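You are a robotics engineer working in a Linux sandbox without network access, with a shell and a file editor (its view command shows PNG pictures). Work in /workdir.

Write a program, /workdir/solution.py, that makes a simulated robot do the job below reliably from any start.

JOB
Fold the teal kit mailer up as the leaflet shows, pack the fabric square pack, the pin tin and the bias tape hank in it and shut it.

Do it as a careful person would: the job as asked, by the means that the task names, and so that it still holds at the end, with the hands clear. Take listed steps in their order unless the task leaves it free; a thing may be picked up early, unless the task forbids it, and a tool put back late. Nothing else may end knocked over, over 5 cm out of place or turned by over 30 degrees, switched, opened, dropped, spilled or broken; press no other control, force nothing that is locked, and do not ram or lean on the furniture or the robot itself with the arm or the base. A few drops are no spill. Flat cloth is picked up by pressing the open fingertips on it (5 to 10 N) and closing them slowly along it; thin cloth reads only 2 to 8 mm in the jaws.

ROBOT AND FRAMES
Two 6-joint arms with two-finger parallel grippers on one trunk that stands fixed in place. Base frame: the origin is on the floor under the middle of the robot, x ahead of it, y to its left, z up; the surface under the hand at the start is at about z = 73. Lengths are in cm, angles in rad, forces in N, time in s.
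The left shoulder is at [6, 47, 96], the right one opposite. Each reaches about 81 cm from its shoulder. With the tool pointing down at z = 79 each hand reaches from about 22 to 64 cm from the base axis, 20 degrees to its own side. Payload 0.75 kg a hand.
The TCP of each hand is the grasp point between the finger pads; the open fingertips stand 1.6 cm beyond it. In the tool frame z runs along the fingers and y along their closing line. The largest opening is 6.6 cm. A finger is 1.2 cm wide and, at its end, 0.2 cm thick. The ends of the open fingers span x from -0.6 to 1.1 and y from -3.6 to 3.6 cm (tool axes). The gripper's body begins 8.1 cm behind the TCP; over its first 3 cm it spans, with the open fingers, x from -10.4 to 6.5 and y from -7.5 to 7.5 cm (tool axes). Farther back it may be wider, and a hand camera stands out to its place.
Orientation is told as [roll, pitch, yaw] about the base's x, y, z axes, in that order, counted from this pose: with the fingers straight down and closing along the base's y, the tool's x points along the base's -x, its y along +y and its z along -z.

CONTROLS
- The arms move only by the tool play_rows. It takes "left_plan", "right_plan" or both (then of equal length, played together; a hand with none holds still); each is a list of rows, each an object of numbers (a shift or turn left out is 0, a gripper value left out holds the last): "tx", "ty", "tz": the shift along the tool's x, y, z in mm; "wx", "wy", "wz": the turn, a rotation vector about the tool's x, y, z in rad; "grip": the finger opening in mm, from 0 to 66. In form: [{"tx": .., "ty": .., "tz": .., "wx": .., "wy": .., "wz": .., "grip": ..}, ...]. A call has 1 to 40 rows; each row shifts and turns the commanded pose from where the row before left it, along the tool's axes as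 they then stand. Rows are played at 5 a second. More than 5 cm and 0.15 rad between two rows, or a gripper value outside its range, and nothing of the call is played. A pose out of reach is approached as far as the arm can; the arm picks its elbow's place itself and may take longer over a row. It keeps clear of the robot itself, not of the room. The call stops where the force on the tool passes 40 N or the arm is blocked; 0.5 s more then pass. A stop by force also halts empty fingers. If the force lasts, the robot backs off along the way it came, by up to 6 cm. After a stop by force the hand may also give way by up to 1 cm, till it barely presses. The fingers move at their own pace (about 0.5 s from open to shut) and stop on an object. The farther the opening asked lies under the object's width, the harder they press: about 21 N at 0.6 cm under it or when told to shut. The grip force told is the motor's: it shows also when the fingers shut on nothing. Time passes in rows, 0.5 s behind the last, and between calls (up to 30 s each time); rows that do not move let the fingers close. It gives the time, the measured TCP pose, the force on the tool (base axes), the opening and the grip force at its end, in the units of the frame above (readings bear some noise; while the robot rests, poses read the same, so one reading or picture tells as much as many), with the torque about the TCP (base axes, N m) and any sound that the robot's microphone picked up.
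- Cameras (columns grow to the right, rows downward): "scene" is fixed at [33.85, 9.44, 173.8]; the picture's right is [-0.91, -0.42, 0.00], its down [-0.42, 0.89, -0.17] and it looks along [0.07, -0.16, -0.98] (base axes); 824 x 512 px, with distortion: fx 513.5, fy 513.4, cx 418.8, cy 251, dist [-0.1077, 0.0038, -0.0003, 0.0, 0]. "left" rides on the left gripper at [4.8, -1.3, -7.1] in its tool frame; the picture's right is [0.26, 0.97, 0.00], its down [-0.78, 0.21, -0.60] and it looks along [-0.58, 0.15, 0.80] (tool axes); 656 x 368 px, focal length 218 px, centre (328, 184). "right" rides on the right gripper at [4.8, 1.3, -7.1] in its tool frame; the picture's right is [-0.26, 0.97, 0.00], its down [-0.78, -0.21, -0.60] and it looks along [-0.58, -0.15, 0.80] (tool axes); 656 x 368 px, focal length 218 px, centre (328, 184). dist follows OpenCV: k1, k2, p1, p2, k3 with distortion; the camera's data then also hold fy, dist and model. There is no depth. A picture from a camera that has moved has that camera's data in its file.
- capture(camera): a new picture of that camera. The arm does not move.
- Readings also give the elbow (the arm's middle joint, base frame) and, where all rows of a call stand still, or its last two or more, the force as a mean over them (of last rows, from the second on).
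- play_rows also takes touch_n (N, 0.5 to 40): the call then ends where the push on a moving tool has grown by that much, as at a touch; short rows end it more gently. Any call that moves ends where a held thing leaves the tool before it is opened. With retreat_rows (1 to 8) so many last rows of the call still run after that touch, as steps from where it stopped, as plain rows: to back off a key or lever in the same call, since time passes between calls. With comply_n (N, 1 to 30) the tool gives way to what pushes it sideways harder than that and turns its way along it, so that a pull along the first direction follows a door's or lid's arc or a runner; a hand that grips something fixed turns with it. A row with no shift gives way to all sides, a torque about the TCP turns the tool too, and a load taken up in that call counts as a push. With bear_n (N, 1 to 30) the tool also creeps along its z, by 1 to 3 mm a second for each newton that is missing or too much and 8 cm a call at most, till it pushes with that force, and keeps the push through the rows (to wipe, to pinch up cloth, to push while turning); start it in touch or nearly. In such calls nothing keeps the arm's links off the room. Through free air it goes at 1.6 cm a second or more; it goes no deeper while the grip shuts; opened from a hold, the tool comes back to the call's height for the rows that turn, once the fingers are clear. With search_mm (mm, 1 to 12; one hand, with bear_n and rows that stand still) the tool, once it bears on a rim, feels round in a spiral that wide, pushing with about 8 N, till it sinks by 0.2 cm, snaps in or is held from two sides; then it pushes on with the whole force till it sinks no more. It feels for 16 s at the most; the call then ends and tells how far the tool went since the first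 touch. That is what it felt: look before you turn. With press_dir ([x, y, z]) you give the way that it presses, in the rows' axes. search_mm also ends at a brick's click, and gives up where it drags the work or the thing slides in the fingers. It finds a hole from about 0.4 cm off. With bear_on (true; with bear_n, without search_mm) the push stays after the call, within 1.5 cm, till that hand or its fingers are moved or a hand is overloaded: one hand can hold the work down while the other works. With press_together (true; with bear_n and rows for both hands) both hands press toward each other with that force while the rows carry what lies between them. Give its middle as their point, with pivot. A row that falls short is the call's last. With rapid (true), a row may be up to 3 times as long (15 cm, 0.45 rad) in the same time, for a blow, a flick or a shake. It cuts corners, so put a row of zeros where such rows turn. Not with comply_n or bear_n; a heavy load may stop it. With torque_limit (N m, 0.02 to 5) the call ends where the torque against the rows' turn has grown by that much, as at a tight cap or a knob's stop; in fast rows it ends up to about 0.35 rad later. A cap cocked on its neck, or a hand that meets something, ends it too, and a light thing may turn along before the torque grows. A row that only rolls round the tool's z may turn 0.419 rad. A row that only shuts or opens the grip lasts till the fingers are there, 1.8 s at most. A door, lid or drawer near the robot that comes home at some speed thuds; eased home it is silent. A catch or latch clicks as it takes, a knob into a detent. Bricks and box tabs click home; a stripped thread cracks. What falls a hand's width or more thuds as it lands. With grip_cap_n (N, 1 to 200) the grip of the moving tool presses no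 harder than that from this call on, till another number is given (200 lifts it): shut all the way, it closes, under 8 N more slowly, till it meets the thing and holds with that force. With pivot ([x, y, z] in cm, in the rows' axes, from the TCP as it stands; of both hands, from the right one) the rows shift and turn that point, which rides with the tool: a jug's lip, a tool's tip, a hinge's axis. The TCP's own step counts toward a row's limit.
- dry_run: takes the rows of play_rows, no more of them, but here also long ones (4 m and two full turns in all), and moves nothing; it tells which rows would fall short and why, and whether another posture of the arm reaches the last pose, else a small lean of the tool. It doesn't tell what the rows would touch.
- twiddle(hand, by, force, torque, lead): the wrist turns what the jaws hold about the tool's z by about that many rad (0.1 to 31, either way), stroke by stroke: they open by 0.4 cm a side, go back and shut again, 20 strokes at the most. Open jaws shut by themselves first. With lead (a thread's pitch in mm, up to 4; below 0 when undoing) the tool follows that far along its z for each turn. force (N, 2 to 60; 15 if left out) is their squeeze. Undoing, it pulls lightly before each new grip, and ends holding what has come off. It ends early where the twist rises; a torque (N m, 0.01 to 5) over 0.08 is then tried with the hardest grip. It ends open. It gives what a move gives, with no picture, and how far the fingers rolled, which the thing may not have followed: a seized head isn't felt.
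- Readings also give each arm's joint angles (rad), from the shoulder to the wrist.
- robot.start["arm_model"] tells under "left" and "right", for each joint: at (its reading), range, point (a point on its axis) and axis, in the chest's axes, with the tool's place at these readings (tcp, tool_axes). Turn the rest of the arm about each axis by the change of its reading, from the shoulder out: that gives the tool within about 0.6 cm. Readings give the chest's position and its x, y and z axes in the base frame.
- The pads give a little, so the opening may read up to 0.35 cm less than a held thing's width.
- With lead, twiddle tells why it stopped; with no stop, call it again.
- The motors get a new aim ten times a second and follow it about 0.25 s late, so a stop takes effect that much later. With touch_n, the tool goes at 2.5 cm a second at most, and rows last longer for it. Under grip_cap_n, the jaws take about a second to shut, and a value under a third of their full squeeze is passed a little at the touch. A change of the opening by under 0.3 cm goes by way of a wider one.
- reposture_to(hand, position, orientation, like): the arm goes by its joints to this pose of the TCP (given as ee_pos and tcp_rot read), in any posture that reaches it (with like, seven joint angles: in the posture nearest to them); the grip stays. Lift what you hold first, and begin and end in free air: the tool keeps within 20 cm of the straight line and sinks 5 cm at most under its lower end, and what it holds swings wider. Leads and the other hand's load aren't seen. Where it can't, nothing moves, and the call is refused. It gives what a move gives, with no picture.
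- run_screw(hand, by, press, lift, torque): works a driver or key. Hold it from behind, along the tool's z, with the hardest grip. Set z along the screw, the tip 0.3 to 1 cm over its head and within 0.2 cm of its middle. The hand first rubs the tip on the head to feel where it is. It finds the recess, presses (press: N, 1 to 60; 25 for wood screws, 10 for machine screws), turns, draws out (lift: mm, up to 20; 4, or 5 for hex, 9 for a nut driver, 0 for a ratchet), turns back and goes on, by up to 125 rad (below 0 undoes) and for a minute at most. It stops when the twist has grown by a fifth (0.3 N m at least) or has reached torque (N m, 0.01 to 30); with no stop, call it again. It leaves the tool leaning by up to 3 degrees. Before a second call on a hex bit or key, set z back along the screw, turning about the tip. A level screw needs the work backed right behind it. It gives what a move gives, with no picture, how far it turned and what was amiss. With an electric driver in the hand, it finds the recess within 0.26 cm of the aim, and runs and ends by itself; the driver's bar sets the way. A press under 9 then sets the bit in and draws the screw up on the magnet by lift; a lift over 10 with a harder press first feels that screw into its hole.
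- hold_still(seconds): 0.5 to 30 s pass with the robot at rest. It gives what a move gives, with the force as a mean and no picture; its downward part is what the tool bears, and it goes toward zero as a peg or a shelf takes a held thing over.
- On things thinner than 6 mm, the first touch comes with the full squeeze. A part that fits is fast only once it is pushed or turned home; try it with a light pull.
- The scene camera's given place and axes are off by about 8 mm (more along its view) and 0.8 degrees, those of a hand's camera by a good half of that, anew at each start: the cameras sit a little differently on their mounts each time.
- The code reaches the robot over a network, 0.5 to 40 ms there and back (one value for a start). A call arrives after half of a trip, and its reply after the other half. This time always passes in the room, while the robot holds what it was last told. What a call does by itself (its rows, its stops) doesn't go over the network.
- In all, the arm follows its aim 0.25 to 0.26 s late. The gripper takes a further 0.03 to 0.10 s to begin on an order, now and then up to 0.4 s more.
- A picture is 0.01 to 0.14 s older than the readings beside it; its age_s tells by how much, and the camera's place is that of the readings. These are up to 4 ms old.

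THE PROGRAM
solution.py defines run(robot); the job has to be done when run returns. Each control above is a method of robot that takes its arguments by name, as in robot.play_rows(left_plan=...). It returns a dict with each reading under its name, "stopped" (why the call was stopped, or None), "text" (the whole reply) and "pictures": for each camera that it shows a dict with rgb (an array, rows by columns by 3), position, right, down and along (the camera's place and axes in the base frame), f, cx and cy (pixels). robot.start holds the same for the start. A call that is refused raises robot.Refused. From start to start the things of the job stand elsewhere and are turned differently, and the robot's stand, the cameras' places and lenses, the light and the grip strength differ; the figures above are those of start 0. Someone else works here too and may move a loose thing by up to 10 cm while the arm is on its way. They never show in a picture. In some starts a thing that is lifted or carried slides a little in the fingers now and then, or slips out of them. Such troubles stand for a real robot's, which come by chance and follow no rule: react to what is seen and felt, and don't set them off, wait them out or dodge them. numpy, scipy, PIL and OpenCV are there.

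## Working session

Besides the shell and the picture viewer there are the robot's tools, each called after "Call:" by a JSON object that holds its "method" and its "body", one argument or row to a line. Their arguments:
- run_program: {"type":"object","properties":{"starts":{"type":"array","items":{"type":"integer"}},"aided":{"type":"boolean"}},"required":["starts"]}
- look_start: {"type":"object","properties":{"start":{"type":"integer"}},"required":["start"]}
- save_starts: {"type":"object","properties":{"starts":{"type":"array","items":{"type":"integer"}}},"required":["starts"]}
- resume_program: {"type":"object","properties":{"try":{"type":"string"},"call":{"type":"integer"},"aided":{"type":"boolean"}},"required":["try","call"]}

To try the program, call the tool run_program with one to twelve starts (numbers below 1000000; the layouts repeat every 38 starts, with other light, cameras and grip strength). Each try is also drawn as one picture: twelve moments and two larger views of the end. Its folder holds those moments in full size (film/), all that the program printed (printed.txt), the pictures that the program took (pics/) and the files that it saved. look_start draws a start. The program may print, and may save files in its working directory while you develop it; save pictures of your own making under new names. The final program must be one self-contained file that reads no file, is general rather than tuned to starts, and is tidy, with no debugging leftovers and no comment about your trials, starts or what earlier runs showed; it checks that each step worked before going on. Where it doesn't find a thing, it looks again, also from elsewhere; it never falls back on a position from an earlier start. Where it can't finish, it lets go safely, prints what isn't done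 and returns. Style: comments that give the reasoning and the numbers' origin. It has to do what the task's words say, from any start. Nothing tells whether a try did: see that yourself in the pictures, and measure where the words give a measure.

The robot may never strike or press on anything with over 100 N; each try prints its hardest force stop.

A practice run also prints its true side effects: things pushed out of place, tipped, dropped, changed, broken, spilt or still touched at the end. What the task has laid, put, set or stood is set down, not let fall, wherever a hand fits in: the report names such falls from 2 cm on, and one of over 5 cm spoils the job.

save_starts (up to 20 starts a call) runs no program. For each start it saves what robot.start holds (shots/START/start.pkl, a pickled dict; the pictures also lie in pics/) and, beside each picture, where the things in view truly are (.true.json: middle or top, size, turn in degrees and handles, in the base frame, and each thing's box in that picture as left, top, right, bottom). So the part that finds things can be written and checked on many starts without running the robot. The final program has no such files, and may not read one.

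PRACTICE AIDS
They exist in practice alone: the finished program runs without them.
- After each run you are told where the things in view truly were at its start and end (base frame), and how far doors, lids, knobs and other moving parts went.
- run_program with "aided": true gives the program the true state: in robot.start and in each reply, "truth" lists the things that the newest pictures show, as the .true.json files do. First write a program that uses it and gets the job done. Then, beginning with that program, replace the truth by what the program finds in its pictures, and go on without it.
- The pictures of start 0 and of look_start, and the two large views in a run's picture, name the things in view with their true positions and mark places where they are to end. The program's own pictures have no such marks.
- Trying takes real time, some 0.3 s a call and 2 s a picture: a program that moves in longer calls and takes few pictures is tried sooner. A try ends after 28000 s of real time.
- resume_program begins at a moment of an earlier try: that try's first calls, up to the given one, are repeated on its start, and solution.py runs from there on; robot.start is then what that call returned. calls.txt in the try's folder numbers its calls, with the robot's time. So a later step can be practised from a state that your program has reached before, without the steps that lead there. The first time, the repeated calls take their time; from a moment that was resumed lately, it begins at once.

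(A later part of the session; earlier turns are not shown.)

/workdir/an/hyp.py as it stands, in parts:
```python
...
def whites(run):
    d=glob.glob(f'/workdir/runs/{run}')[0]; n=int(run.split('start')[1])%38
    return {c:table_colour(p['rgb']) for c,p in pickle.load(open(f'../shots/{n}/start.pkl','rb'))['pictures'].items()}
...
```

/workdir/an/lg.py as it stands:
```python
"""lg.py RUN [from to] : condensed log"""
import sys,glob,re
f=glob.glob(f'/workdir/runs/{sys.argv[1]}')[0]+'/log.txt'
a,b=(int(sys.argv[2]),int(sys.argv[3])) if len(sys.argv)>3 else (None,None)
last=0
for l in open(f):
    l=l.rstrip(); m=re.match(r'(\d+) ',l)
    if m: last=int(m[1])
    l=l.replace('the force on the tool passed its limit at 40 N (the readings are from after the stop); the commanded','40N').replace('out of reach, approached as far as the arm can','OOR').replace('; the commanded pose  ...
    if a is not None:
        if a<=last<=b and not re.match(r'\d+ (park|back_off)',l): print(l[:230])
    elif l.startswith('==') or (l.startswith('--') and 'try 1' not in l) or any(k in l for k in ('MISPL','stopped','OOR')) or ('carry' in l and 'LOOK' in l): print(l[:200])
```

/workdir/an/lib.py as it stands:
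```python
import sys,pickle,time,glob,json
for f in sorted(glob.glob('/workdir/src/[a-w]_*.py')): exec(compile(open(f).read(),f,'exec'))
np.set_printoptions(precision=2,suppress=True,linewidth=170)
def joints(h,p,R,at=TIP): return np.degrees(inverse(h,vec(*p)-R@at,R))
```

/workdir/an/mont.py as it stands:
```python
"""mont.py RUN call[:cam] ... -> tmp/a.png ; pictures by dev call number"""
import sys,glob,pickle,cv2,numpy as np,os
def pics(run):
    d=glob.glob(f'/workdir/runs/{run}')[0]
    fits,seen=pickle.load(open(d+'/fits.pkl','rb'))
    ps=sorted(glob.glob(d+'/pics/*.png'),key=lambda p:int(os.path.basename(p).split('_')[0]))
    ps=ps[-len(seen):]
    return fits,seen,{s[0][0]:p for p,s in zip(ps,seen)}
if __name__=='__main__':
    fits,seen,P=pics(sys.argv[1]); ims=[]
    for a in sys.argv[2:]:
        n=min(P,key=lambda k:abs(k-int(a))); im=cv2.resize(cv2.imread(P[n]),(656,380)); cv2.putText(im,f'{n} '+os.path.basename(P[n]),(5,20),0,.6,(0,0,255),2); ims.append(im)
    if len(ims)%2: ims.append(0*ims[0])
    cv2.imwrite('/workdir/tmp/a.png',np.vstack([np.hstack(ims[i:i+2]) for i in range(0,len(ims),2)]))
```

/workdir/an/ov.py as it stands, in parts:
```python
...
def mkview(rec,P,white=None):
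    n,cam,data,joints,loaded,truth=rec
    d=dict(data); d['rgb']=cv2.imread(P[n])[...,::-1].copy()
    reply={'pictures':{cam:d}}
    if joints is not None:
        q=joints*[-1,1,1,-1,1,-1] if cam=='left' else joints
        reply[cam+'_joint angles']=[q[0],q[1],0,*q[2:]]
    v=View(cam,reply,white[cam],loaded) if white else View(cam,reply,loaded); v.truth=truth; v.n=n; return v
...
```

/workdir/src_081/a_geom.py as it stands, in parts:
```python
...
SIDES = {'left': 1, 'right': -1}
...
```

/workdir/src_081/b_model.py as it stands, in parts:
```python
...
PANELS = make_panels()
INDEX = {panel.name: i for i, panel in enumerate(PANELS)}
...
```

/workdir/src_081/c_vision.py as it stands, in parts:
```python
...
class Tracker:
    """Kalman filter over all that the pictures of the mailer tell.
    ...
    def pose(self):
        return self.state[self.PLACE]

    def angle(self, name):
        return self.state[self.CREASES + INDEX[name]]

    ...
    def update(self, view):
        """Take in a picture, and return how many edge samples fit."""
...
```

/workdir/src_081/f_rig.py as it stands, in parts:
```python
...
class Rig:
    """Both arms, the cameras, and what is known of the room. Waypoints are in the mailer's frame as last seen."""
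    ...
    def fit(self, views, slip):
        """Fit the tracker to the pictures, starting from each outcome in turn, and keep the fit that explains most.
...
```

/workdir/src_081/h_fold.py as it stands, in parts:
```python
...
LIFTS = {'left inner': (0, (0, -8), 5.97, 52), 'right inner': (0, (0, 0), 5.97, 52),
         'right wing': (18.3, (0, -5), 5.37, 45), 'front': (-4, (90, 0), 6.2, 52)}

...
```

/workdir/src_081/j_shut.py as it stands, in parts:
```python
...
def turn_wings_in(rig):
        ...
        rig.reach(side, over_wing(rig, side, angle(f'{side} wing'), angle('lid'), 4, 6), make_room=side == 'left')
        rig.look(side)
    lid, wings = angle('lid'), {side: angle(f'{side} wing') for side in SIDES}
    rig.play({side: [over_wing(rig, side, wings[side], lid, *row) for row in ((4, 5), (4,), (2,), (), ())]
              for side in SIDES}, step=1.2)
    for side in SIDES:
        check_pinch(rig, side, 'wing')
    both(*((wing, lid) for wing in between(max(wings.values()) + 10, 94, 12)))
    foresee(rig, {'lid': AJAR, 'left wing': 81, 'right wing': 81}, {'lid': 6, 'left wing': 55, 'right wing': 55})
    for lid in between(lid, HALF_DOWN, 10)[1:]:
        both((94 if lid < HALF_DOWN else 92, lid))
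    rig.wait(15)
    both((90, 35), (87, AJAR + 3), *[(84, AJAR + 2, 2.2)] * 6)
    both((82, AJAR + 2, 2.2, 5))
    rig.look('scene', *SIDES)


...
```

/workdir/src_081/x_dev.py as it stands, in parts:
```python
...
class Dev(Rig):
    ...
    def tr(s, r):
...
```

```bash
cd /workdir/an && PYTHONPATH=. python /tmp/e1.py && cd /workdir && for r in 081_start0 081_start13 081_start18 081_start33 081_start2 081_start5 081_start22; do echo $r; grep -E "crease:140[456]" runs/$r/log.txt | grep -v LOOK | awk '{printf "%s[%s] ", $3, $6; for(i=10;i<=NF;i++) if ($i ~ /^[RL][IWT]=|^[BL]=/) printf "%s ", $i; } NR%9==0 {print ""}'; done
```

```text
081_start0
r[0.2,0.0,0.0] r[-0.0,-0.1,-0.2] r[0.1,-0.2,-0.1] r[0.3,-0.2,-0.1] RI=22 RT=3 r[0.4,-0.3,0.0] RT=16 RI=51 l[0.2,-0.1,-0.1] L=5 B=88 r[0.5,-0.2,-0.0] RT=26 RI=62 r[0.5,-0.2,-0.2] RT=58 RI=39 r[0.4,-0.2,-0.2] RT=93 RI=24 
l[-0.1,-0.1,0.1] l[0.1,0.0,0.1] l[0.1,0.0,-0.1] l[0.2,0.2,-0.2] LT=6 LI=24 l[0.3,0.2,-0.1] LT=27 LI=46 r[0.4,-0.0,0.1] LT=24 LI=44 L=4 l[0.2,-0.1,-0.1] LT=36 LI=53 l[0.3,-0.0,-0.3] LT=72 LI=27 l[0.3,-0.0,-0.1] LT=94 LI=18 
081_start13
r[0.1,0.1,0.2] r[-0.2,0.1,-0.2] r[-0.2,0.0,-0.2] r[0.3,-0.0,-0.2] RT=9 RI=30 r[0.4,-0.3,-0.1] RT=24 RI=48 l[0.5,0.2,-0.0] B=87 r[0.2,0.1,-0.3] RT=38 RI=58 r[0.2,0.0,-0.3] RT=71 RI=29 r[0.3,-0.0,-0.2] RT=94 RI=19 
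l[-0.0,0.0,0.0] l[0.2,0.1,0.0] l[0.2,0.1,-0.0] l[0.3,0.1,-0.3] LT=6 LI=24 l[0.5,0.2,-0.3] LT=24 LI=48 r[0.4,-0.1,0.2] LT=22 L=5 l[0.6,0.1,-0.2] LT=35 LI=55 l[0.5,0.1,-0.4] LT=65 LI=33 l[0.5,0.1,-0.3] LT=94 LI=18 
081_start18
r[0.1,0.2,-0.1] r[0.0,-0.2,-0.0] r[0.2,-0.1,0.2] r[0.3,-0.2,0.0] RI=23 RT=4 r[0.4,-0.3,0.0] RT=17 RI=50 l[0.0,-0.0,-0.3] L=3 B=89 r[0.3,-0.1,0.0] RT=28 RI=61 r[0.3,-0.2,-0.2] RT=57 RI=41 r[0.3,-0.1,-0.2] RT=93 RI=23 
l[0.0,-0.2,-0.0] l[0.0,-0.1,0.2] l[0.2,0.0,0.1] l[0.3,0.2,-0.2] LT=5 LI=23 l[0.3,0.2,-0.1] LT=21 LI=49 r[0.3,0.2,0.1] LT=19 LI=47 L=4 l[0.3,0.0,0.0] LT=28 LI=57 l[0.3,0.0,-0.4] LT=68 LI=31 l[0.4,0.0,-0.2] LT=94 LI=20 
081_start33
r[0.1,0.1,0.0] r[0.0,-0.0,0.0] r[-0.1,-0.1,-0.1] r[0.0,-0.2,-0.2] RT=5 RI=23 r[0.3,-0.6,-0.2] RT=24 RI=48 l[0.5,0.2,-0.0] L=6 B=87 r[0.3,-0.3,-0.2] RT=41 RI=55 r[0.3,-0.2,-0.3] RT=72 RI=27 r[0.3,-0.3,-0.1] RT=94 RI=18 
l[-0.1,-0.0,-0.1] l[0.2,0.1,-0.0] l[0.2,0.2,-0.3] l[0.3,0.3,-0.2] LT=4 LI=21 l[0.4,0.3,-0.2] LT=28 LI=45 r[0.4,0.1,0.0] LT=24 LI=42 L=4 l[0.4,0.1,-0.2] LT=38 LI=52 l[0.4,0.1,-0.4] LT=74 LI=25 l[0.4,0.2,-0.3] LT=94 LI=17 
081_start2
r[0.2,-0.0,-0.0] r[-0.1,0.1,-0.1] r[-0.0,-0.2,-0.1] RI=-5 RT=-2 r[-0.3,-0.0,-0.2] RT=2 RI=1 RW=8 L=6 B=82 r[0.1,-0.7,-0.2] RT=14 RI=22 l[1.0,0.6,-0.3] RT=12 B=84 r[0.3,-0.4,0.1] RT=39 RI=31 r[0.2,-0.2,-0.3] RT=73 RI=28 r[0.2,-0.3,-0.1] RT=91 RI=10 
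l[0.0,0.0,-0.1] l[0.1,0.3,-0.0] l[0.1,0.2,-0.1] l[0.2,0.3,-0.2] LT=8 LI=25 l[0.3,0.3,-0.2] LT=32 LI=41 r[0.2,0.2,0.1] LT=27 LI=38 L=5 l[0.2,0.1,0.1] LT=33 LI=48 l[0.2,0.2,-0.2] LT=58 LI=39 l[0.3,0.2,-0.2] LT=94 LI=16 
081_start5
r[-0.0,-0.1,-0.0] r[-0.0,-0.0,-0.0] r[-0.1,-0.2,-0.0] r[-0.1,-0.3,-0.1] RI=24 RT=4 r[-0.1,-0.6,-0.1] RT=15 RI=55 l[0.3,-0.0,-0.0] B=88 r[-0.1,-0.3,-0.2] RT=32 RI=64 r[-0.1,-0.3,-0.4] RT=73 RI=29 r[-0.2,-0.3,-0.2] RT=94 RI=26 
l[0.0,-0.1,0.0] l[-0.0,-0.1,0.0] l[0.0,0.0,-0.1] l[0.2,0.2,-0.2] LI=21 LT=4 l[0.3,0.2,-0.1] LT=21 LI=46 r[0.2,-0.1,0.1] LT=18 LI=43 L=5 l[0.2,-0.0,-0.0] LT=28 LI=54 l[0.2,0.0,-0.3] LT=49 LI=48 l[0.2,-0.0,-0.3] LT=93 LI=21 
081_start22
r[0.0,0.1,-0.0] r[-0.0,-0.1,-0.1] r[0.1,-0.1,0.1] r[0.1,-0.2,-0.0] RI=22 RT=3 r[0.1,-0.3,-0.0] RT=15 RI=53 l[0.2,0.0,-0.2] RT=13 L=4 B=87 r[0.3,-0.1,0.1] RT=22 RI=65 r[0.3,-0.1,-0.2] RT=51 RI=47 r[0.3,-0.0,-0.3] RT=93 RI=28 
l[0.0,0.1,-0.0] l[0.1,-0.0,0.1] l[0.2,0.2,-0.2] l[0.1,0.3,-0.3] LI=20 LT=4 l[0.2,0.3,-0.2] LT=25 LI=44 r[0.2,-0.0,0.1] LT=22 LI=42 L=5 l[0.3,0.1,-0.1] LT=33 LI=52 l[0.3,0.2,-0.4] LT=66 LI=32 l[0.3,0.2,-0.4] LT=94 LI=17 
```

```bash
cd /workdir && python an/lg.py 081_start5 440 540 | cut -c1-210
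```

```text
440 turn_wings_in:1681 LOOK l(0.78,0.06) ok 36.6,-6.7,-4.8 err 0.4,0.3,0.2
441 turn_wings_in:1680 r 6.7,-13.8,19.1 e 0.1,0.0,-0.1 F 1,1,4 g3.98
442 turn_wings_in:1681 LOOK r(0.69,0.04) ok 36.4,-6.6,-4.7 err 0.2,0.4,0.3
443 turn_wings_in:1683 l 5.8,11.6,13.2 e 0.0,0.0,-0.3 F -12,9,-1 g0.19 LW=-2
443 turn_wings_in:1683 r 5.5,-11.7,13.6 e 0.1,-0.1,0.1 F -8,-6,0 g0.17
444 turn_wings_in:1687 l 1.9,8.2,13.1 e -0.3,0.1,-0.3 F -9,11,-0 g0.37 |35.9,-7.0,-4.0,0.0,0.0| FSP<36.8,-1.9,74.1,-2.0,0.0> LW=93 RW=95
444 turn_wings_in:1687 r 2.1,-8.1,13.5 e -0.1,0.0,0.0 F -5,-7,1 g0.35
445 turn_wings_in:1690 l 0.9,8.1,12.6 e -0.2,-0.1,-0.2 F 8,-13,-0 g0.37 PT<36.4,-6.8,74.1,-8.0,0.0> BTH<35.9,-12.6,74.1,-10.0,0.0> L=9
445 turn_wings_in:1690 r 0.9,-8.1,12.8 e -0.1,-0.0,-0.0 F 5,9,0 g0.35
446 turn_wings_in:1690 l -0.1,8.0,11.9 e -0.3,-0.1,-0.1 F 6,-12,-1 g0.35 |36.1,-7.0,-4.0,0.2,1.0| L=17
446 turn_wings_in:1690 r 0.1,-8.2,12.1 e -0.1,-0.1,0.1 F 1,4,7 g0.33
447 turn_wings_in:1690 l -0.9,8.0,11.0 e -0.3,-0.1,-0.1 F 1,-3,3 g0.35 L=26
447 turn_wings_in:1690 r -0.8,-8.0,11.3 e -0.1,0.1,0.1 F 1,4,6 g0.33
448 turn_wings_in:1690 l -1.5,8.1,10.1 e -0.2,-0.1,-0.0 F 1,-4,4 g0.37 L=34
448 turn_wings_in:1690 r -1.4,-8.0,10.3 e -0.1,0.1,0.2 F 1,4,4 g0.35
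449 turn_wings_in:1690 l -1.9,8.1,8.9 e -0.1,-0.1,-0.0 F 1,-3,3 g0.36 |36.3,-7.0,-5.0,0.2,1.0| PT<36.7,-6.7,74.2,-8.0,1.0> BTH<36.2,-12.5,74.2,-10.0,1.0> RW=93 L=43
449 turn_wings_in:1690 r -1.8,-8.1,9.2 e -0.1,0.1,0.2 F 1,3,4 g0.37
451 turn_wings_in:1692 l -0.3,9.2,11.6 e 0.0,-0.1,0.1 F -0,0,-6 g2.24 |34.4,-6.3,6.0,0.0,0.0| FSP<35.2,-1.1,74.1,6.0,0.0> PT<35.5,-6.2,74.1,-2.0,0.0> BTH<35.5,-11.9,74.1,0.0,0.0> LW=82 RW=82 L=22
451 turn_wings_in:1692 r -0.2,-9.1,11.7 e 0.1,0.2,0.2 F -0,1,-4 g2.22
452 turn_wings_in:1693 l -3.6,10.2,15.0 e 0.0,-0.0,-0.1 F 5,-9,-5 g2.20 LW=80 RW=80
452 turn_wings_in:1693 r -3.6,-10.3,15.1 e 0.0,-0.1,-0.0 F 3,7,-4 g2.22
455 turn_wings_in:1694 LOOK s(0.37,0.05) l(0.88,0.09) r(0.93,0.07) ok 35.3,-6.3,5.8 err 0.9,0.0,-0.2 L:13/21 LW:55/80 RW:55/80 [L=13] [LW=55] [RW=55]
-- try 2 call 455
457 pinch_wall:1073 r -5.5,-3.4,9.7 e 0.1,0.4,0.7 F -5,-5,4 g3.99 |39.9,-5.1,3.0,0.0,0.0| FSP<41.0,0.0,74.1,3.0,0.0> PT<41.0,-5.1,74.1,-5.0,0.0> BTH<40.6,-10.8,74.1,-3.0,0.0> T=49
458 pinch_wall:1074 LOOK r(0.97,0.41) MISPLACED 35.3,-6.3,5.8 err -4.6,-1.2,2.8 L:13/22 T:0/50 LW:55/81 RW:55/80
460 let_go:1118 l -2.5,49.7,28.6 e -0.0,-0.0,-0.1 F -0,-1,-6 g6.61
462 let_go:1118 r -5.6,-4.8,14.9 e -0.0,-0.5,-0.6 F -0,-0,-6 g3.99 T=26
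465 find_mailer:1766 LOOK s(0.46,0.03) ok 40.4,-4.7,3.8 err 0.4,0.4,0.8 L:14/22 T:0/26 LW:55/81 RW:55/80
-- try 3 call 466
467 turn_wings_in:1680 l -1.7,12.9,17.4 e 0.1,0.2,-0.1 F -1,-1,4 g4.00
468 turn_wings_in:1681 LOOK l(0.91,0.10) ok 40.3,-4.9,3.5 err 0.3,0.2,0.5 B:95/91 L:15/22 T:0/26 LW:55/81 RW:64/80
469 turn_wings_in:1680 r -3.0,-12.3,16.8 e -0.0,-0.0,-0.1 F 1,2,4 g4.02
470 turn_wings_in:1681 LOOK r(0.83,0.07) ok 40.3,-4.5,4.0 err 0.3,0.6,1.0 L:16/22 T:0/26 LW:59/81 RW:64/80
471 turn_wings_in:1683 l -0.9,8.9,12.5 e -0.9,-1.2,0.5 F 2,-17,-0 g0.82 |40.1,-5.0,5.0,0.2,1.0| BTH<41.0,-10.7,74.2,-1.0,1.0> RW=78 LW=78 L=20
471 turn_wings_in:1683 r -0.2,-9.1,12.6 e -0.0,0.7,0.6 F 5,9,-2 g0.48
472 turn_wings_in:1687 l -0.1,8.1,12.3 e 0.4,-0.0,0.5 F -4,11,5 g0.34 |40.2,-4.8,3.0,0.1,1.0| FSP<41.4,0.3,74.2,2.0,1.0> BTH<40.9,-10.5,74.2,-4.0,1.0> RW=94 LW=97
472 turn_wings_in:1687 r -0.1,-8.0,12.4 e 0.4,0.1,0.5 F -4,-5,6 g0.33
473 turn_wings_in:1690 l -1.2,8.0,11.0 e 0.1,-0.1,0.2 F 1,-3,4 g0.34 |40.4,-4.9,3.0,0.1,0.0| PT<41.5,-4.9,74.1,-6.0,0.0> L=31
473 turn_wings_in:1690 r -1.2,-8.1,11.1 e 0.2,0.1,0.3 F 2,2,4 g0.32
474 turn_wings_in:1690 l -2.0,8.0,9.8 e -0.1,-0.2,0.1 F 0,-4,2 g0.31 L=41
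474 turn_wings_in:1690 r -1.9,-8.0,9.9 e 0.1,0.1,0.2 F 3,4,5 g0.33
475 turn_wings_in:1690 l -2.5,8.2,8.4 e -0.1,-0.0,0.0 F 0,-1,3 g0.31 RW=92 LW=93 L=50
475 turn_wings_in:1690 r -2.3,-8.1,8.6 e 0.2,0.2,0.2 F 2,3,4 g0.32
477 turn_wings_in:1692 l -1.0,9.3,11.2 e 0.1,-0.0,0.2 F -1,1,-6 g2.16 |39.3,-4.6,10.0,0.0,0.0| FSP<39.7,0.7,74.1,11.0,0.0> PT<40.4,-4.6,74.1,1.0,0.0> BTH<40.6,-10.2,74.1,4.0,0.0> LW=86 RW=85 L=28 T=24
477 turn_wings_in:1692 r -0.9,-9.2,11.2 e 0.2,0.1,0.2 F -1,-0,-7 g2.22
478 turn_wings_in:1693 l -4.6,10.4,14.4 e 0.1,0.2,0.0 F 3,-11,-5 g2.16
478 turn_wings_in:1693 r -4.6,-10.4,14.4 e 0.2,-0.2,0.1 F 5,6,-6 g2.22
481 turn_wings_in:1694 LOOK s(0.49,0.00) l(0.95,0.01) r(0.92,0.01) ok 39.9,-4.1,10.8 err 0.6,0.5,0.8 T:0/24 [L=24] [LW=86] [RW=86]
-- try 4 call 481
483 press_on:1065 l -2.2,11.1,9.1 e 0.1,0.1,0.0 F -3,7,4 g4.57
484 press_on:1066 LOOK l(0.95,0.00) ok 39.6,-4.3,11.0 err 0.3,0.3,1.0 T:0/24
485 press_on:1067 l -2.4,9.5,7.8 e -0.1,-0.0,-0.0 F -3,6,4 g4.57
486 press_on:1068 l -2.2,9.0,6.8 e 0.1,0.3,-0.3 F -3,4,18 g4.57 |39.4,-4.9,10.0,0.0,0.0| BTH<40.7,-10.5,74.1,4.0,0.0>
487 bend_tuck:1702 r -1.7,-10.2,19.7 e -0.3,0.2,0.2 F -9,-1,4 g3.02 H -2,5,20 PT<40.5,-4.9,74.1,1.0,0.0> L=26
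488 bend_tuck:1703 LOOK r(0.81,0.01) ok 39.7,-4.4,11.6 err 0.3,0.5,1.6 T:0/24
489 bend_tuck:1705 r -1.1,-8.4,19.6 e -0.0,-0.0,-0.1 F -8,-1,4 g3.02 H -2,4,19
490 bend_tuck:1706 r -0.6,-6.8,19.8 e 0.4,-0.4,0.1 F -8,-4,5 g0.00 H -2,4,19 LI=99 LW=83 T=28 RW=80 L=22
492 let_go:1118 r 0.0,-12.8,18.8 e 0.3,-0.1,-0.0 F -8,1,4 g4.01 H -0,2,18 |39.1,-5.2,8.0,0.0,0.0| FSP<39.7,0.2,74.1,9.0,0.0> BTH<40.2,-10.8,74.1,2.0,0.0>
494 let_go:1118 l -2.1,13.6,10.5 e 0.1,-0.1,-0.1 F 3,-8,-7 g4.60
497 find_mailer:1766 LOOK s(0.47,0.01) ok 39.5,-4.9,8.8 err 0.4,0.3,0.8 T:0/26 RW:83/80
-- try 5 call 498
499 press_on:1065 l -2.2,11.0,9.1 e 0.1,-0.1,0.0 F -4,8,4 g4.61
500 press_on:1066 LOOK l(0.95,0.00) ok 39.4,-4.8,9.1 err 0.3,0.4,1.1 T:0/26 RW:83/80
501 press_on:1067 l -2.2,9.5,7.8 e 0.1,-0.0,0.0 F -4,7,4 g4.61
502 press_on:1068 l -2.4,9.0,6.7 e -0.1,0.2,-0.5 F 3,1,17 g4.61 |39.2,-5.7,9.0,0.0,0.0| FSP<39.8,-0.3,74.1,9.0,0.0> PT<40.3,-5.6,74.1,-1.0,0.0> BTH<40.3,-11.3,74.1,2.0,0.0>
503 bend_tuck:1702 r -0.5,-10.3,19.8 e 0.0,0.1,-0.1 F -9,-2,4 g2.99 H 1,1,20
504 bend_tuck:1703 LOOK r(0.81,0.01) ok 39.5,-5.2,9.7 err 0.3,0.5,0.7 T:0/26
505 bend_tuck:1705 r 0.0,-8.5,20.2 e 0.0,-0.1,0.0 F -9,-1,4 g2.99 H 1,2,19
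506 bend_tuck:1706 r 0.4,-6.3,20.2 e 0.4,0.1,0.0 F -5,-2,3 g0.00 H 1,1,18
508 let_go:1118 r 0.8,-12.2,19.2 e 0.1,0.1,-0.0 F -4,0,5 g4.02 H 1,0,18 |38.9,-6.0,6.0,0.1,0.0| PT<40.0,-6.0,74.1,-3.0,0.0> BTH<39.8,-11.6,74.1,0.0,0.0> LT=82
510 let_go:1118 l -2.6,14.0,10.3 e -0.2,-0.0,-0.1 F 4,-6,-7 g4.59
513 find_mailer:1766 LOOK s(0.47,0.01) ok 39.3,-5.6,6.8 err 0.4,0.4,0.8 T:0/26
-- try 6 call 514
515 press_on:1065 l -2.4,11.1,9.0 e -0.1,0.0,-0.1 F -3,7,4 g4.61
516 press_on:1066 LOOK l(0.95,0.00) ok 39.2,-5.6,7.1 err 0.3,0.4,1.1 T:0/26
517 press_on:1067 l -2.3,9.6,7.8 e 0.0,0.1,0.0 F -4,7,5 g4.61
518 press_on:1068 l -2.3,9.1,6.7 e -0.0,0.4,-0.4 F -1,3,15 g4.57 |39.0,-6.3,6.0,0.0,0.0| FSP<39.8,-0.9,74.1,7.0,0.0> BTH<39.9,-12.0,74.1,0.0,0.0>
519 bend_tuck:1702 r -0.4,-10.4,20.1 e -0.2,-0.0,0.0 F -8,-1,4 g2.96 H -0,2,15
520 bend_tuck:1703 LOOK r(0.80,0.01) ok 39.3,-5.7,7.8 err 0.3,0.6,1.8 L:19/22 T:0/26
521 bend_tuck:1705 r 0.2,-8.4,20.2 e -0.0,0.0,-0.0 F -7,-2,4 g2.96 H -1,3,17
522 bend_tuck:1706 r 0.3,-6.3,20.2 e 0.1,0.1,-0.1 F -6,-2,5 g0.01 H -0,3,17
524 let_go:1118 r 0.7,-12.4,19.2 e 0.1,-0.1,0.0 F 3,0,2 g4.00 H -1,2,15 |38.6,-6.6,4.0,0.1,0.0| FSP<39.6,-1.3,74.1,4.0,0.0> PT<39.7,-6.7,74.1,-6.0,0.0> BTH<39.3,-12.4,74.1,-2.0,0.0>
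526 let_go:1118 l -2.2,14.0,10.2 e 0.1,-0.0,-0.2 F 5,-7,-7 g4.58
529 find_mailer:1766 LOOK s(0.47,0.01) ok 39.0,-6.3,4.0 err 0.4,0.4,0.0 L:19/22 T:0/26
-- try 7 call 530
531 press_on:1065 l -2.5,11.3,9.1 e -0.2,0.2,-0.0 F -5,7,5 g4.59
532 press_on:1066 LOOK l(0.95,0.00) ok 38.9,-6.3,4.4 err 0.3,0.4,0.4 T:0/26
533 press_on:1067 l -2.3,9.6,7.8 e 0.0,0.1,-0.0 F -5,6,4 g4.59
534 press_on:1068 l -2.3,9.0,6.7 e 0.0,0.2,-0.5 F 1,3,20 g4.60 |38.7,-7.1,4.0,0.0,0.0| FSP<39.7,-1.8,74.1,4.0,0.0> PT<39.8,-7.2,74.1,-6.0,0.0> BTH<39.3,-12.9,74.1,-3.0,0.0>
535 bend_tuck:1702 r -0.1,-10.2,20.0 e -0.0,0.2,-0.2 F -8,-2,4 g3.01 H -2,2,19
536 bend_tuck:1703 LOOK r(0.80,0.00) ok 39.0,-6.5,5.2 err 0.3,0.7,1.2 L:18/22 T:0/26
537 bend_tuck:1705 r 0.3,-8.3,20.3 e 0.1,0.1,0.0 F -7,-1,4 g3.01 H -1,3,20
538 bend_tuck:1706 r 0.3,-6.5,20.2 e 0.1,-0.1,-0.0 F -5,-2,4 g0.00 H -1,2,19
540 let_go:1118 r 0.7,-12.6,19.2 e 0.0,-0.2,-0.0 F 2,1,2 g4.00 H 1,2,18 |38.3,-7.4,1.0,0.1,0.0| FSP<39.6,-2.2,74.1,1.0,0.0> PT<39.4,-7.5,74.1,-9.0,0.0> BTH<38.7,-13.2,74.1,-5.0,0.0> RT=82
```

```bash
cd /workdir/an && cat > rp.py <<'EOF'
"""Replays recorded fits with other settings."""
from lib import *
from mont import pics
from ov import mkview
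def abbr(n): return ''.join(w[0] for w in n.split()).upper()
def load(run):
    fits,seen,P=pics(run); W=pickle.load(open(glob.glob(f'/workdir/runs/{run}')[0]+'/whites.pkl','rb')); return fits,P,W
def replay(fit,P,W,outcomes=None,slip=None,prep=None,show=()):
    recs,state,cov,oc,sl,who=fit
    rig=Rig.__new__(Rig); rig.tracker=T=Tracker(); T.state=state.copy(); T.cov=cov.astype(float)+1e-7*np.eye(len(cov))
    T.free=np.diag(cov)[T.CREASES:]>.011
    T.free[[INDEX[n] for n in('tuck','lid','back','left wing','right wing','front')]]=True
    rig.wary=True; rig.arms={s:type('A',(),{'load':0})() for s in SIDES}
    rig.outcomes=oc if outcomes is None else outcomes(T,oc)
    views=[mkview(r,P,W) for r in recs]
    if prep: prep(T,views)
    ok=rig.fit(views,sl if slip is None else slip); tr={}
    for v in views: tr.update(v.truth)
    e=T.pose()-tr['box'][:3] if 'box' in tr else np.zeros(3)
    return f"{recs[-1][0]} {who} {'ok' if ok else 'MISPLACED'} err {e.round(1)} "+' '.join(f'{abbr(p.name)}:{T.angle(p.name):.0f}/{tr[p.name]:.0f}' for p in PANELS[1:] if p.name in tr and (p.name in show or abs(T.angle(p.name)-tr[p.name])>5))
EOF
cat > /tmp/r1.py <<'EOF'
from rp import *
for run in ['081_start0','081_start13','081_start18','081_start2','081_start22','081_start33','081_start5']:
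    fits,P,W=load(run); print(run)
    for f in fits:
        if f[5]=='turn_wings_in:1694':
            for sl in (.3,1.2,2): print('  ',sl,replay(f,P,W,slip=sl,show=('lid',)))
        if f[5]=='bend_tuck:1703' and f[0][0][0]<510:
            print('  old',replay(f,P,W,show=('tuck',)))
            print('  new',replay(f,P,W,outcomes=lambda T,oc:[{'tuck':T.angle('tuck')+k} for k in (0,20,40)],show=('tuck',)))
EOF
time PYTHONPATH=. python /tmp/r1.py
```

```text
Traceback (most recent call last):
  File "/tmp/r1.py", line 1, in <module>
    from rp import *
  File "/workdir/an/rp.py", line 2, in <module>
    from lib import *
  File "/workdir/an/lib.py", line 2, in <module>
    for f in sorted(glob.glob('/workdir/src/[a-w]_*.py')): exec(compile(open(f).read(),f,'exec'))
                                                           ~~~~^^^^^^^^^^^^^^^^^^^^^^^^^^^^^^^^^^
  File "/workdir/src/a_geom.py", line 8, in <module>
    import cv2
ModuleNotFoundError: No module named 'cv2'

real	0m0.041s
user	0m0.039s
sys	0m0.000s
```

```bash
cd /workdir/an && echo $PYTHONPATH; cp /tmp/r1.py r1.py; time python r1.py
```

```text
081_start0
   0.3 432 turn_wings_in:1694 ok err [-0.2  0.  -1.3] L:22/23
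   1.2 432 turn_wings_in:1694 ok err [-0.2  0.  -1.2] L:22/23
   2 432 turn_wings_in:1694 ok err [-0.2  0.  -1.2] L:22/23
  old 439 bend_tuck:1703 ok err [-0.   0.2 -0.3] T:0/0 RW:85/80
  new 439 bend_tuck:1703 ok err [-0.   0.2 -0.3] T:0/0 RW:85/80
081_start13
   0.3 417 turn_wings_in:1694 ok err [0.3 0.2 0.4] L:27/28
   1.2 417 turn_wings_in:1694 ok err [0.3 0.2 0.4] L:27/28
   2 417 turn_wings_in:1694 ok err [0.3 0.2 0.3] L:27/28
  old 424 bend_tuck:1703 ok err [0.2 0.3 1.2] T:0/0
  new 424 bend_tuck:1703 ok err [0.2 0.3 1.2] T:0/0
081_start18
   0.3 421 turn_wings_in:1694 ok err [0.7 0.2 0.1] L:23/23
   1.2 421 turn_wings_in:1694 ok err [0.7 0.2 0.4] L:23/23
   2 421 turn_wings_in:1694 ok err [0.7 0.2 0.4] L:23/23
  old 428 bend_tuck:1703 ok err [0.3 0.1 1.1] T:0/0
  new 428 bend_tuck:1703 ok err [0.3 0.1 1.1] T:0/0
081_start2
   0.3 489 turn_wings_in:1694 ok err [-0.1  0.1  0.2] L:25/26
   1.2 489 turn_wings_in:1694 ok err [-0.1  0.1  0.3] L:25/26
   2 489 turn_wings_in:1694 ok err [-0.1  0.1  0.3] L:25/26
  old 496 bend_tuck:1703 ok err [-0.3 -0.1 -0.3] T:0/0
  new 496 bend_tuck:1703 ok err [-0.3 -0.1 -0.3] T:0/0
081_start22
   0.3 444 turn_wings_in:1694 ok err [ 1.3 -0.4 -0. ] L:21/25
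   1.2 444 turn_wings_in:1694 ok err [ 1.  -0.5 -0.7] L:22/25
   2 444 turn_wings_in:1694 ok err [ 1.  -0.4 -0.7] L:22/25
  old 451 bend_tuck:1703 ok err [ 0.8 -0.5 -0.2] T:0/0
  new 451 bend_tuck:1703 ok err [ 0.8 -0.5 -0.2] T:0/0
081_start33
   0.3 472 turn_wings_in:1694 ok err [-0.2  0.3 -0.1] L:24/24
   1.2 472 turn_wings_in:1694 ok err [-0.2  0.3 -0. ] L:24/24
   2 472 turn_wings_in:1694 ok err [-0.2  0.3 -0. ] L:24/24
  old 479 bend_tuck:1703 ok err [-0.1  0.5  0.2] T:0/0
  new 479 bend_tuck:1703 ok err [-0.1  0.5  0.2] T:0/0
081_start5
   0.3 455 turn_wings_in:1694 ok err [ 0.9  0.  -0.2] L:13/21 LW:55/80 RW:55/80
   1.2 455 turn_wings_in:1694 ok err [0.4 0.1 0.4] L:20/21
   2 455 turn_wings_in:1694 ok err [0.4 0.1 0.5] L:20/21
   0.3 481 turn_wings_in:1694 ok err [0.6 0.5 0.8] L:24/27 T:0/24
   1.2 481 turn_wings_in:1694 ok err [0.5 0.5 0.8] L:25/27 T:0/24
   2 481 turn_wings_in:1694 ok err [0.5 0.5 0.8] L:24/27 T:0/24
  old 488 bend_tuck:1703 ok err [0.3 0.5 1.6] T:0/24
  new 488 bend_tuck:1703 ok err [0.3 0.5 1.6] T:29/24
  old 504 bend_tuck:1703 ok err [0.3 0.5 0.7] T:0/26
  new 504 bend_tuck:1703 ok err [0.3 0.5 0.7] T:30/26
real	0m25.224s
user	0m29.743s
sys	0m0.115s
```

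```bash
cd /workdir/an && cat > r1.py <<'EOF'
from rp import *
def prep(T,views):
    k=T.CREASES+np.flatnonzero(T.free); k=k[k>T.CREASES]; T.cov[k,k]+=36
for run in ['081_start0','081_start13','081_start18','081_start2','081_start22','081_start33','081_start5','081_start12']:
    fits,P,W=load(run); print(run)
    for f in [f for f in fits[1:] if f[5].startswith('find_mailer')][:4]:
        print('  old',replay(f,P,W))
        print('  new',replay(f,P,W,prep=prep))
EOF
time python r1.py; cd ..; python an/lg.py 081_start33 480 560 | cut -c1-200
```

```text
081_start0
081_start13
  old 356 find_mailer:1766 ok err [1.1 0.1 0.2] F:85/90 B:94/89
  new 356 find_mailer:1766 ok err [1.3 0.  0. ] B:96/89 L:-6/-0
081_start18
081_start2
  old 58 find_mailer:1766 ok err [-0.4 -0.  -0.1] 
  new 58 find_mailer:1766 ok err [-0.4 -0.  -0.1] 
081_start22
081_start33
  old 351 find_mailer:1766 ok err [-0.1  0.2 -0.1] 
  new 351 find_mailer:1766 ok err [-0.1  0.2  0. ] 
081_start5
  old 465 find_mailer:1766 ok err [0.4 0.4 0.8] L:14/22 T:0/26 LW:55/81 RW:55/80
  new 465 find_mailer:1766 ok err [0.4 0.4 0.8] L:14/22 T:0/26 LW:55/81 RW:55/80
  old 497 find_mailer:1766 ok err [0.4 0.3 0.8] T:0/26
  new 497 find_mailer:1766 ok err [0.4 0.4 0.8] T:0/26
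  old 513 find_mailer:1766 ok err [0.4 0.4 0.8] T:0/26
  new 513 find_mailer:1766 ok err [0.4 0.4 0.8] T:0/26
  old 529 find_mailer:1766 ok err [0.4 0.4 0. ] T:0/26
  new 529 find_mailer:1766 ok err [0.4 0.4 0. ] T:0/26
081_start12
480 bend_tuck:1705 r -0.4,-8.5,19.9 e 0.0,-0.1,-0.0 F -6,-3,4 g2.99 H 0,3,19
481 bend_tuck:1706 r -0.3,-6.4,20.0 e 0.1,-0.0,0.0 F -4,-4,4 g0.14 H -0,2,19 RW=80 L=22
482 bend_tuck:1710 r -7.1,-6.4,14.3 e 0.1,0.0,0.3 F 2,0,5 g0.14 H 2,0,18 LT=87 LW=88 LI=93 T=2 RW=88 RT=95 L=56 RI=85
484 bend_tuck:1712 r -6.6,-6.2,13.2 e -0.5,0.2,-0.2 F -1,-0,-3 g0.15 H 0,1,17 T=48 L=50
485 bend_tuck:1713 r -5.3,-6.3,10.9 e -0.6,0.1,-0.3 F 4,1,-2 g0.20 H 1,1,17 |36.7,-7.6,-2.0,0.1,1.0| T=88
487 bend_tuck:1715 r -6.4,-17.4,13.2 e -0.0,-0.0,0.0 F 5,1,-7 g4.48 H 1,2,15 PT<37.6,-7.8,74.1,-5.0,0.0> L=44 T=50
488 bend_tuck:1717 LOOK r(0.75,0.00) ok 36.5,-7.0,-2.8 err -0.1,0.7,0.2 T:54/50 LT:80/87 LI:100/93 RT:80/94 [L=44] [T=54]
-- try 3 call 488
489 tuck_in:1727 r -7.6,-1.6,16.5 e -0.1,-0.2,-0.0 F -4,-9,-0 g5.37 H 1,2,14 |36.6,-7.8,-3.0,0.1,0.0|
490 tuck_in:1728 LOOK r(0.76,0.00) ok 36.3,-7.5,-2.8 err -0.3,0.3,0.2 LT:80/87 LI:100/93 RT:80/94
491 tuck_in:1731 r -6.2,-1.1,14.4 e 0.1,-0.1,0.1 F -0,0,4 g5.40 H 0,3,15 T=53
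492 tuck_in:1731 r -6.1,-1.0,13.3 e 0.0,-0.0,0.0 F 1,2,5 g5.37 H -0,1,15 T=67
493 tuck_in:1731 r -5.8,-1.1,12.0 e -0.1,-0.1,-0.2 F -0,-1,5 g5.40 H 0,1,16 T=81
494 tuck_in:1731 r -5.1,-1.0,11.2 e -0.1,-0.0,-0.2 F -8,-11,2 g5.43 H 0,2,14 T=92 L=46
495 tuck_in:1731 r -4.3,-1.0,10.6 e -0.2,0.0,-0.2 F -9,-10,3 g5.43 H 0,2,15 T=105
496 tuck_in:1731 r -4.6,-0.8,9.1 e 0.0,0.2,-0.1 F -1,2,7 g5.47 H 1,3,15 T=108 L=52
497 tuck_in:1731 r -4.8,-0.9,8.5 e 0.1,0.1,0.0 F -0,2,7 g5.47 H 0,3,15 L=57
498 tuck_in:1731 r -5.0,-0.8,8.0 e 0.1,0.2,0.2 F -1,1,9 g5.47 H -0,3,14 T=105 L=62
500 tuck_in:1731 r -5.1,-0.8,7.2 e 0.2,0.2,0.2 F 2,6,2 g5.41 H 1,3,7 stopped in row 1 (right hand): the held thing left the tool T=103 L=70 F=89
501 tuck_in:1738 r 0.2,-1.0,8.9 e 0.1,0.1,0.4 F -7,-8,2 g6.17 H 3,2,7
502 tuck_in:1738 r 0.2,-0.9,8.8 e 0.1,0.1,0.5 F -6,-9,2 g6.17 H 1,3,7
503 tuck_in:1738 r 0.3,-0.7,8.8 e 0.4,0.3,1.0 F -8,-9,6 g6.16 H 1,2,8
504 tuck_in:1738 r 0.1,-0.8,8.1 e 0.2,0.2,0.9 F -7,-8,4 g6.17 H 2,2,7 L=77 T=100
505 tuck_in:1738 r -0.1,-0.8,7.1 e 0.1,0.2,0.5 F 2,2,7 g6.19 H 1,1,8 L=86 T=93
506 tuck_in:1738 r -0.2,-0.9,6.7 e 0.0,0.1,0.1 F 0,-1,10 g6.18 H 0,2,7 L=91 T=88
508 tuck_in:1742 r -6.7,-11.8,16.5 e 0.3,0.2,0.5 F 5,6,-1 g6.19 H 0,0,2 |36.5,-8.0,-2.0,0.0,0.0| BTH<36.4,-13.8,74.1,-7.0,0.0>
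511 tuck_in:1743 LOOK s(0.53,0.00) r(0.69,0.00) l(0.97,0.02) ok 36.3,-7.5,-2.0 err -0.2,0.5,0.0 L:82/91 T:93/88 LT:80/87 LI:100/93 RT:80/94 RI:100/86 [L=82] [T=93]
-- try 4 call 511
512 tuck_in:1736 r -0.3,-1.1,10.1 e -0.0,-0.1,0.1 F 1,1,4 g6.19 H -1,1,2
513 tuck_in:1738 r -0.3,-1.5,7.8 e -0.0,-0.4,-0.4 F 2,0,4 g6.19 H -1,1,2
514 tuck_in:1738 r -0.5,-1.3,7.7 e -0.2,-0.3,-0.3 F -6,-9,2 g6.19 H -0,0,2
515 tuck_in:1738 r -0.6,-1.2,7.2 e -0.2,-0.2,-0.3 F -7,-8,2 g6.19 H -1,0,2
516 tuck_in:1738 r -0.9,-1.1,6.7 e -0.4,-0.1,-0.2 F -8,-8,3 g6.17 H -0,1,2
517 tuck_in:1738 r -0.8,-1.1,6.6 e -0.3,-0.1,0.4 F -0,0,18 g6.09 H -1,1,3
518 tuck_in:1738 r -0.8,-1.1,6.6 e -0.3,-0.1,0.3 F -6,-6,23 g6.10 H -1,1,3
520 tuck_in:1742 r -7.2,-12.1,16.1 e -0.2,-0.1,0.1 F 5,7,-1 g6.18 H 0,1,1
523 tuck_in:1743 LOOK s(0.53,0.00) r(0.70,0.00) l(0.97,0.02) ok 36.2,-7.6,-2.0 err 0.0,0.0,0.0 L:83/92 T:92/88 LT:80/87 LI:100/93 RT:80/94 RI:100/86 [L=83] [T=92]
-- try 5 call 523
524 tuck_in:1736 r -0.3,-1.0,10.1 e 0.0,0.0,0.1 F 0,2,4 g6.18 H -0,1,0
525 tuck_in:1738 r -0.4,-1.2,7.7 e -0.1,-0.2,-0.5 F 0,3,4 g6.18 H -0,1,2
526 tuck_in:1738 r -0.4,-1.3,7.5 e -0.1,-0.3,-0.4 F -7,-8,2 g6.18 H -0,1,1
527 tuck_in:1738 r -0.6,-1.2,7.1 e -0.1,-0.2,-0.4 F -8,-8,2 g6.18 H -0,1,1
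528 tuck_in:1738 r -0.8,-1.0,6.7 e -0.3,-0.1,-0.2 F -8,-8,4 g6.18 H -0,1,2
529 tuck_in:1738 r -0.7,-1.0,6.6 e -0.2,0.0,0.3 F -1,-2,19 g6.10 H -0,1,1
530 tuck_in:1738 r -0.6,-1.0,6.6 e -0.1,0.0,0.3 F -0,-0,24 g6.09 H -1,1,1
532 tuck_in:1742 r -7.0,-11.9,16.0 e -0.0,0.1,0.0 F 6,6,-0 g6.19 H -0,-0,1
535 tuck_in:1743 LOOK s(0.53,0.00) r(0.71,0.00) l(0.97,0.02) ok 36.2,-7.7,-2.1 err 0.0,0.0,0.0 L:83/92 T:92/88 LT:80/87 LI:100/93 RT:80/94 RI:100/86 [L=83] [T=92]
-- try 6 call 535
536 tuck_in:1736 r -0.3,-0.9,10.0 e -0.0,0.1,-0.1 F -0,1,4 g6.19 H -1,1,1
537 tuck_in:1738 r -0.3,-1.2,7.8 e -0.1,-0.2,-0.4 F -0,2,4 g6.19 H -0,0,1
538 tuck_in:1738 r -0.3,-1.2,7.7 e -0.0,-0.2,-0.4 F -6,-8,2 g6.19 H -0,-0,0
539 tuck_in:1738 r -0.5,-1.2,7.1 e -0.1,-0.2,-0.4 F -8,-8,2 g6.19 H 1,0,1
540 tuck_in:1738 r -0.7,-1.2,6.7 e -0.2,-0.2,-0.2 F -7,-8,4 g6.19 H -1,1,1
541 tuck_in:1738 r -0.5,-1.1,6.6 e 0.0,-0.1,0.3 F 0,1,17 g6.10 H 0,-0,2
542 tuck_in:1738 r -0.5,-1.0,6.6 e 0.0,-0.0,0.3 F 1,1,25 g6.08 H -1,1,1
544 tuck_in:1742 r -7.0,-12.1,15.9 e 0.0,-0.1,-0.1 F 5,7,-1 g6.20 H -1,0,1
547 tuck_in:1743 LOOK s(0.53,0.00) r(0.70,0.00) l(0.97,0.02) ok 36.0,-7.9,-2.2 err 0.0,0.0,0.0 L:83/92 T:92/88 LT:80/87 LI:100/93 RT:80/94 RI:100/86 [L=83] [T=92]
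-- try 7 call 547
548 tuck_in:1736 r -0.4,-1.1,10.1 e -0.1,-0.1,0.1 F -1,1,3 g6.20 H 0,-0,1
549 tuck_in:1738 r -0.4,-1.2,7.8 e -0.2,-0.2,-0.4 F 1,2,4 g6.20 H -1,0,-0
550 tuck_in:1738 r -0.4,-1.3,7.6 e -0.1,-0.3,-0.5 F -6,-8,2 g6.20 H -0,-0,0
551 tuck_in:1738 r -0.4,-1.3,7.1 e -0.0,-0.3,-0.4 F -6,-8,3 g6.20 H 0,0,0
552 tuck_in:1738 r -0.7,-1.1,6.7 e -0.2,-0.1,-0.2 F -7,-8,5 g6.17 H 0,0,0
553 tuck_in:1738 r -0.6,-1.0,6.6 e -0.1,0.0,0.3 F -0,0,19 g6.08 H -0,0,1
554 tuck_in:1738 r -0.6,-1.0,6.6 e -0.1,-0.0,0.3 F -4,-3,22 g6.08 H 0,1,-0
556 tuck_in:1742 r -7.0,-11.9,16.0 e 0.0,0.1,-0.0 F 5,6,-1 g6.16 H -0,0,-1
559 tuck_in:1743 LOOK s(0.53,0.00) r(0.70,0.00) l(0.97,0.02) ok 35.9,-8.0,-2.4 err 0.0,0.0,0.0 L:83/92 T:92/88 LT:80/87 LI:100/93 RT:80/94 RI:100/86 [L=83] [T=92]
-- try 8 call 559
560 tuck_in:1736 r -0.4,-1.1,10.1 e -0.1,-0.0,0.1 F 1,2,4 g6.16 H -0,-0,0
real	0m2.405s
user	0m3.020s
sys	0m0.084s
```

```bash
cd /workdir; for r in 081_start0 081_start13 081_start18 081_start33 081_start2 081_start5 081_start22 081_start12; do echo -n "$r: "; grep -oE "^== [a-z]+ the [a-z]+ [a-z]+|RW=-?[0-9]+ " runs/$r/log.txt | sed -E 's/== ([a-z]{2})[a-z]* the (.)[a-z]* (.)[a-z]*/|\1\2\3/; s/RW=//' | tr -d '\n' | cut -c1-250; echo; done
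```

```text
081_start0: |fimc|lili|liri|lirw25 17 32 28 |libw34 41 11 22 25 |lifp|stbw-3 10 |stfw|folb|folf|forb|forf|rarf|crrf8 |lorw7 |ralf|crlf|lolw|pafs|papt|pabt|shlc95 92 82 80 88 

081_start13: |fimc|lili|liri|lirw25 15 32 27 |libw33 41 13 24 |lifp|stbw-1 11 |stfw|folb|folf|forb|forf|rarf|crrf|lorw9 |ralf|crlf6 |lolw9 |pafs|papt|pabt|shlc96 94 85 83 88 

081_start18: |fimc|lili|liri|lirw25 18 16 33 28 |libw33 41 11 23 |lifp|stbw19 -4 10 |stfw|folb|folf|forb|forf|rarf|crrf|lorw|ralf|crlf6 |lolw|pafs|papt|pabt|shlc95 93 83 79 88 

081_start33: |fimc|lili|liri|lirw25 18 32 28 |libw34 42 11 23 |lifp|stbw-3 11 |stfw|folb|folf|forb|forf|rarf|crrf10 |lorw7 |ralf|crlf|lolw4 7 |pafs|papt|pabt|shlc5 94 83 80 88 

081_start2: |fimc|lili|liri|lirw25 18 33 28 |libw34 42 12 24 |lifp|stbw-2 12 |stfw|folb|folf|forb|forf|rarf|crrf8 |lorw|ralf|crlf6 |lolw8 |pafs|papt|pabt|shlc11 94 84 88 

081_start5: |fimc|lili|liri|lirw25 15 32 27 42 34 |libw40 43 12 23 26 |lifp|stbw-5 10 |stfw|folb|folf|forb|forf|rarf|crrf|lorw7 |ralf|crlf5 |lolw7 |pafs|papt|pabt|shlc95 93 82 80 78 94 92 85 80 

081_start22: |fimc|lili|liri|lirw25 16 32 27 46 35 |libw41 43 12 24 26 |lifp|stbw25 -5 10 |stfw|folb|folf|forb|forf|rarf|crrf|lorw8 |ralf|crlf5 |lolw7 |pafs|papt|pabt|shlc96 93 84 88 

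081_start12: |fimc|lili|liri|lirw24 15 32 27 101 57 |libw52 44 14 26 32 |lifp|stbw-3 10 14 |stfw|folb|folf|forb|forf|rarf|crrf36 17 |lorw
```

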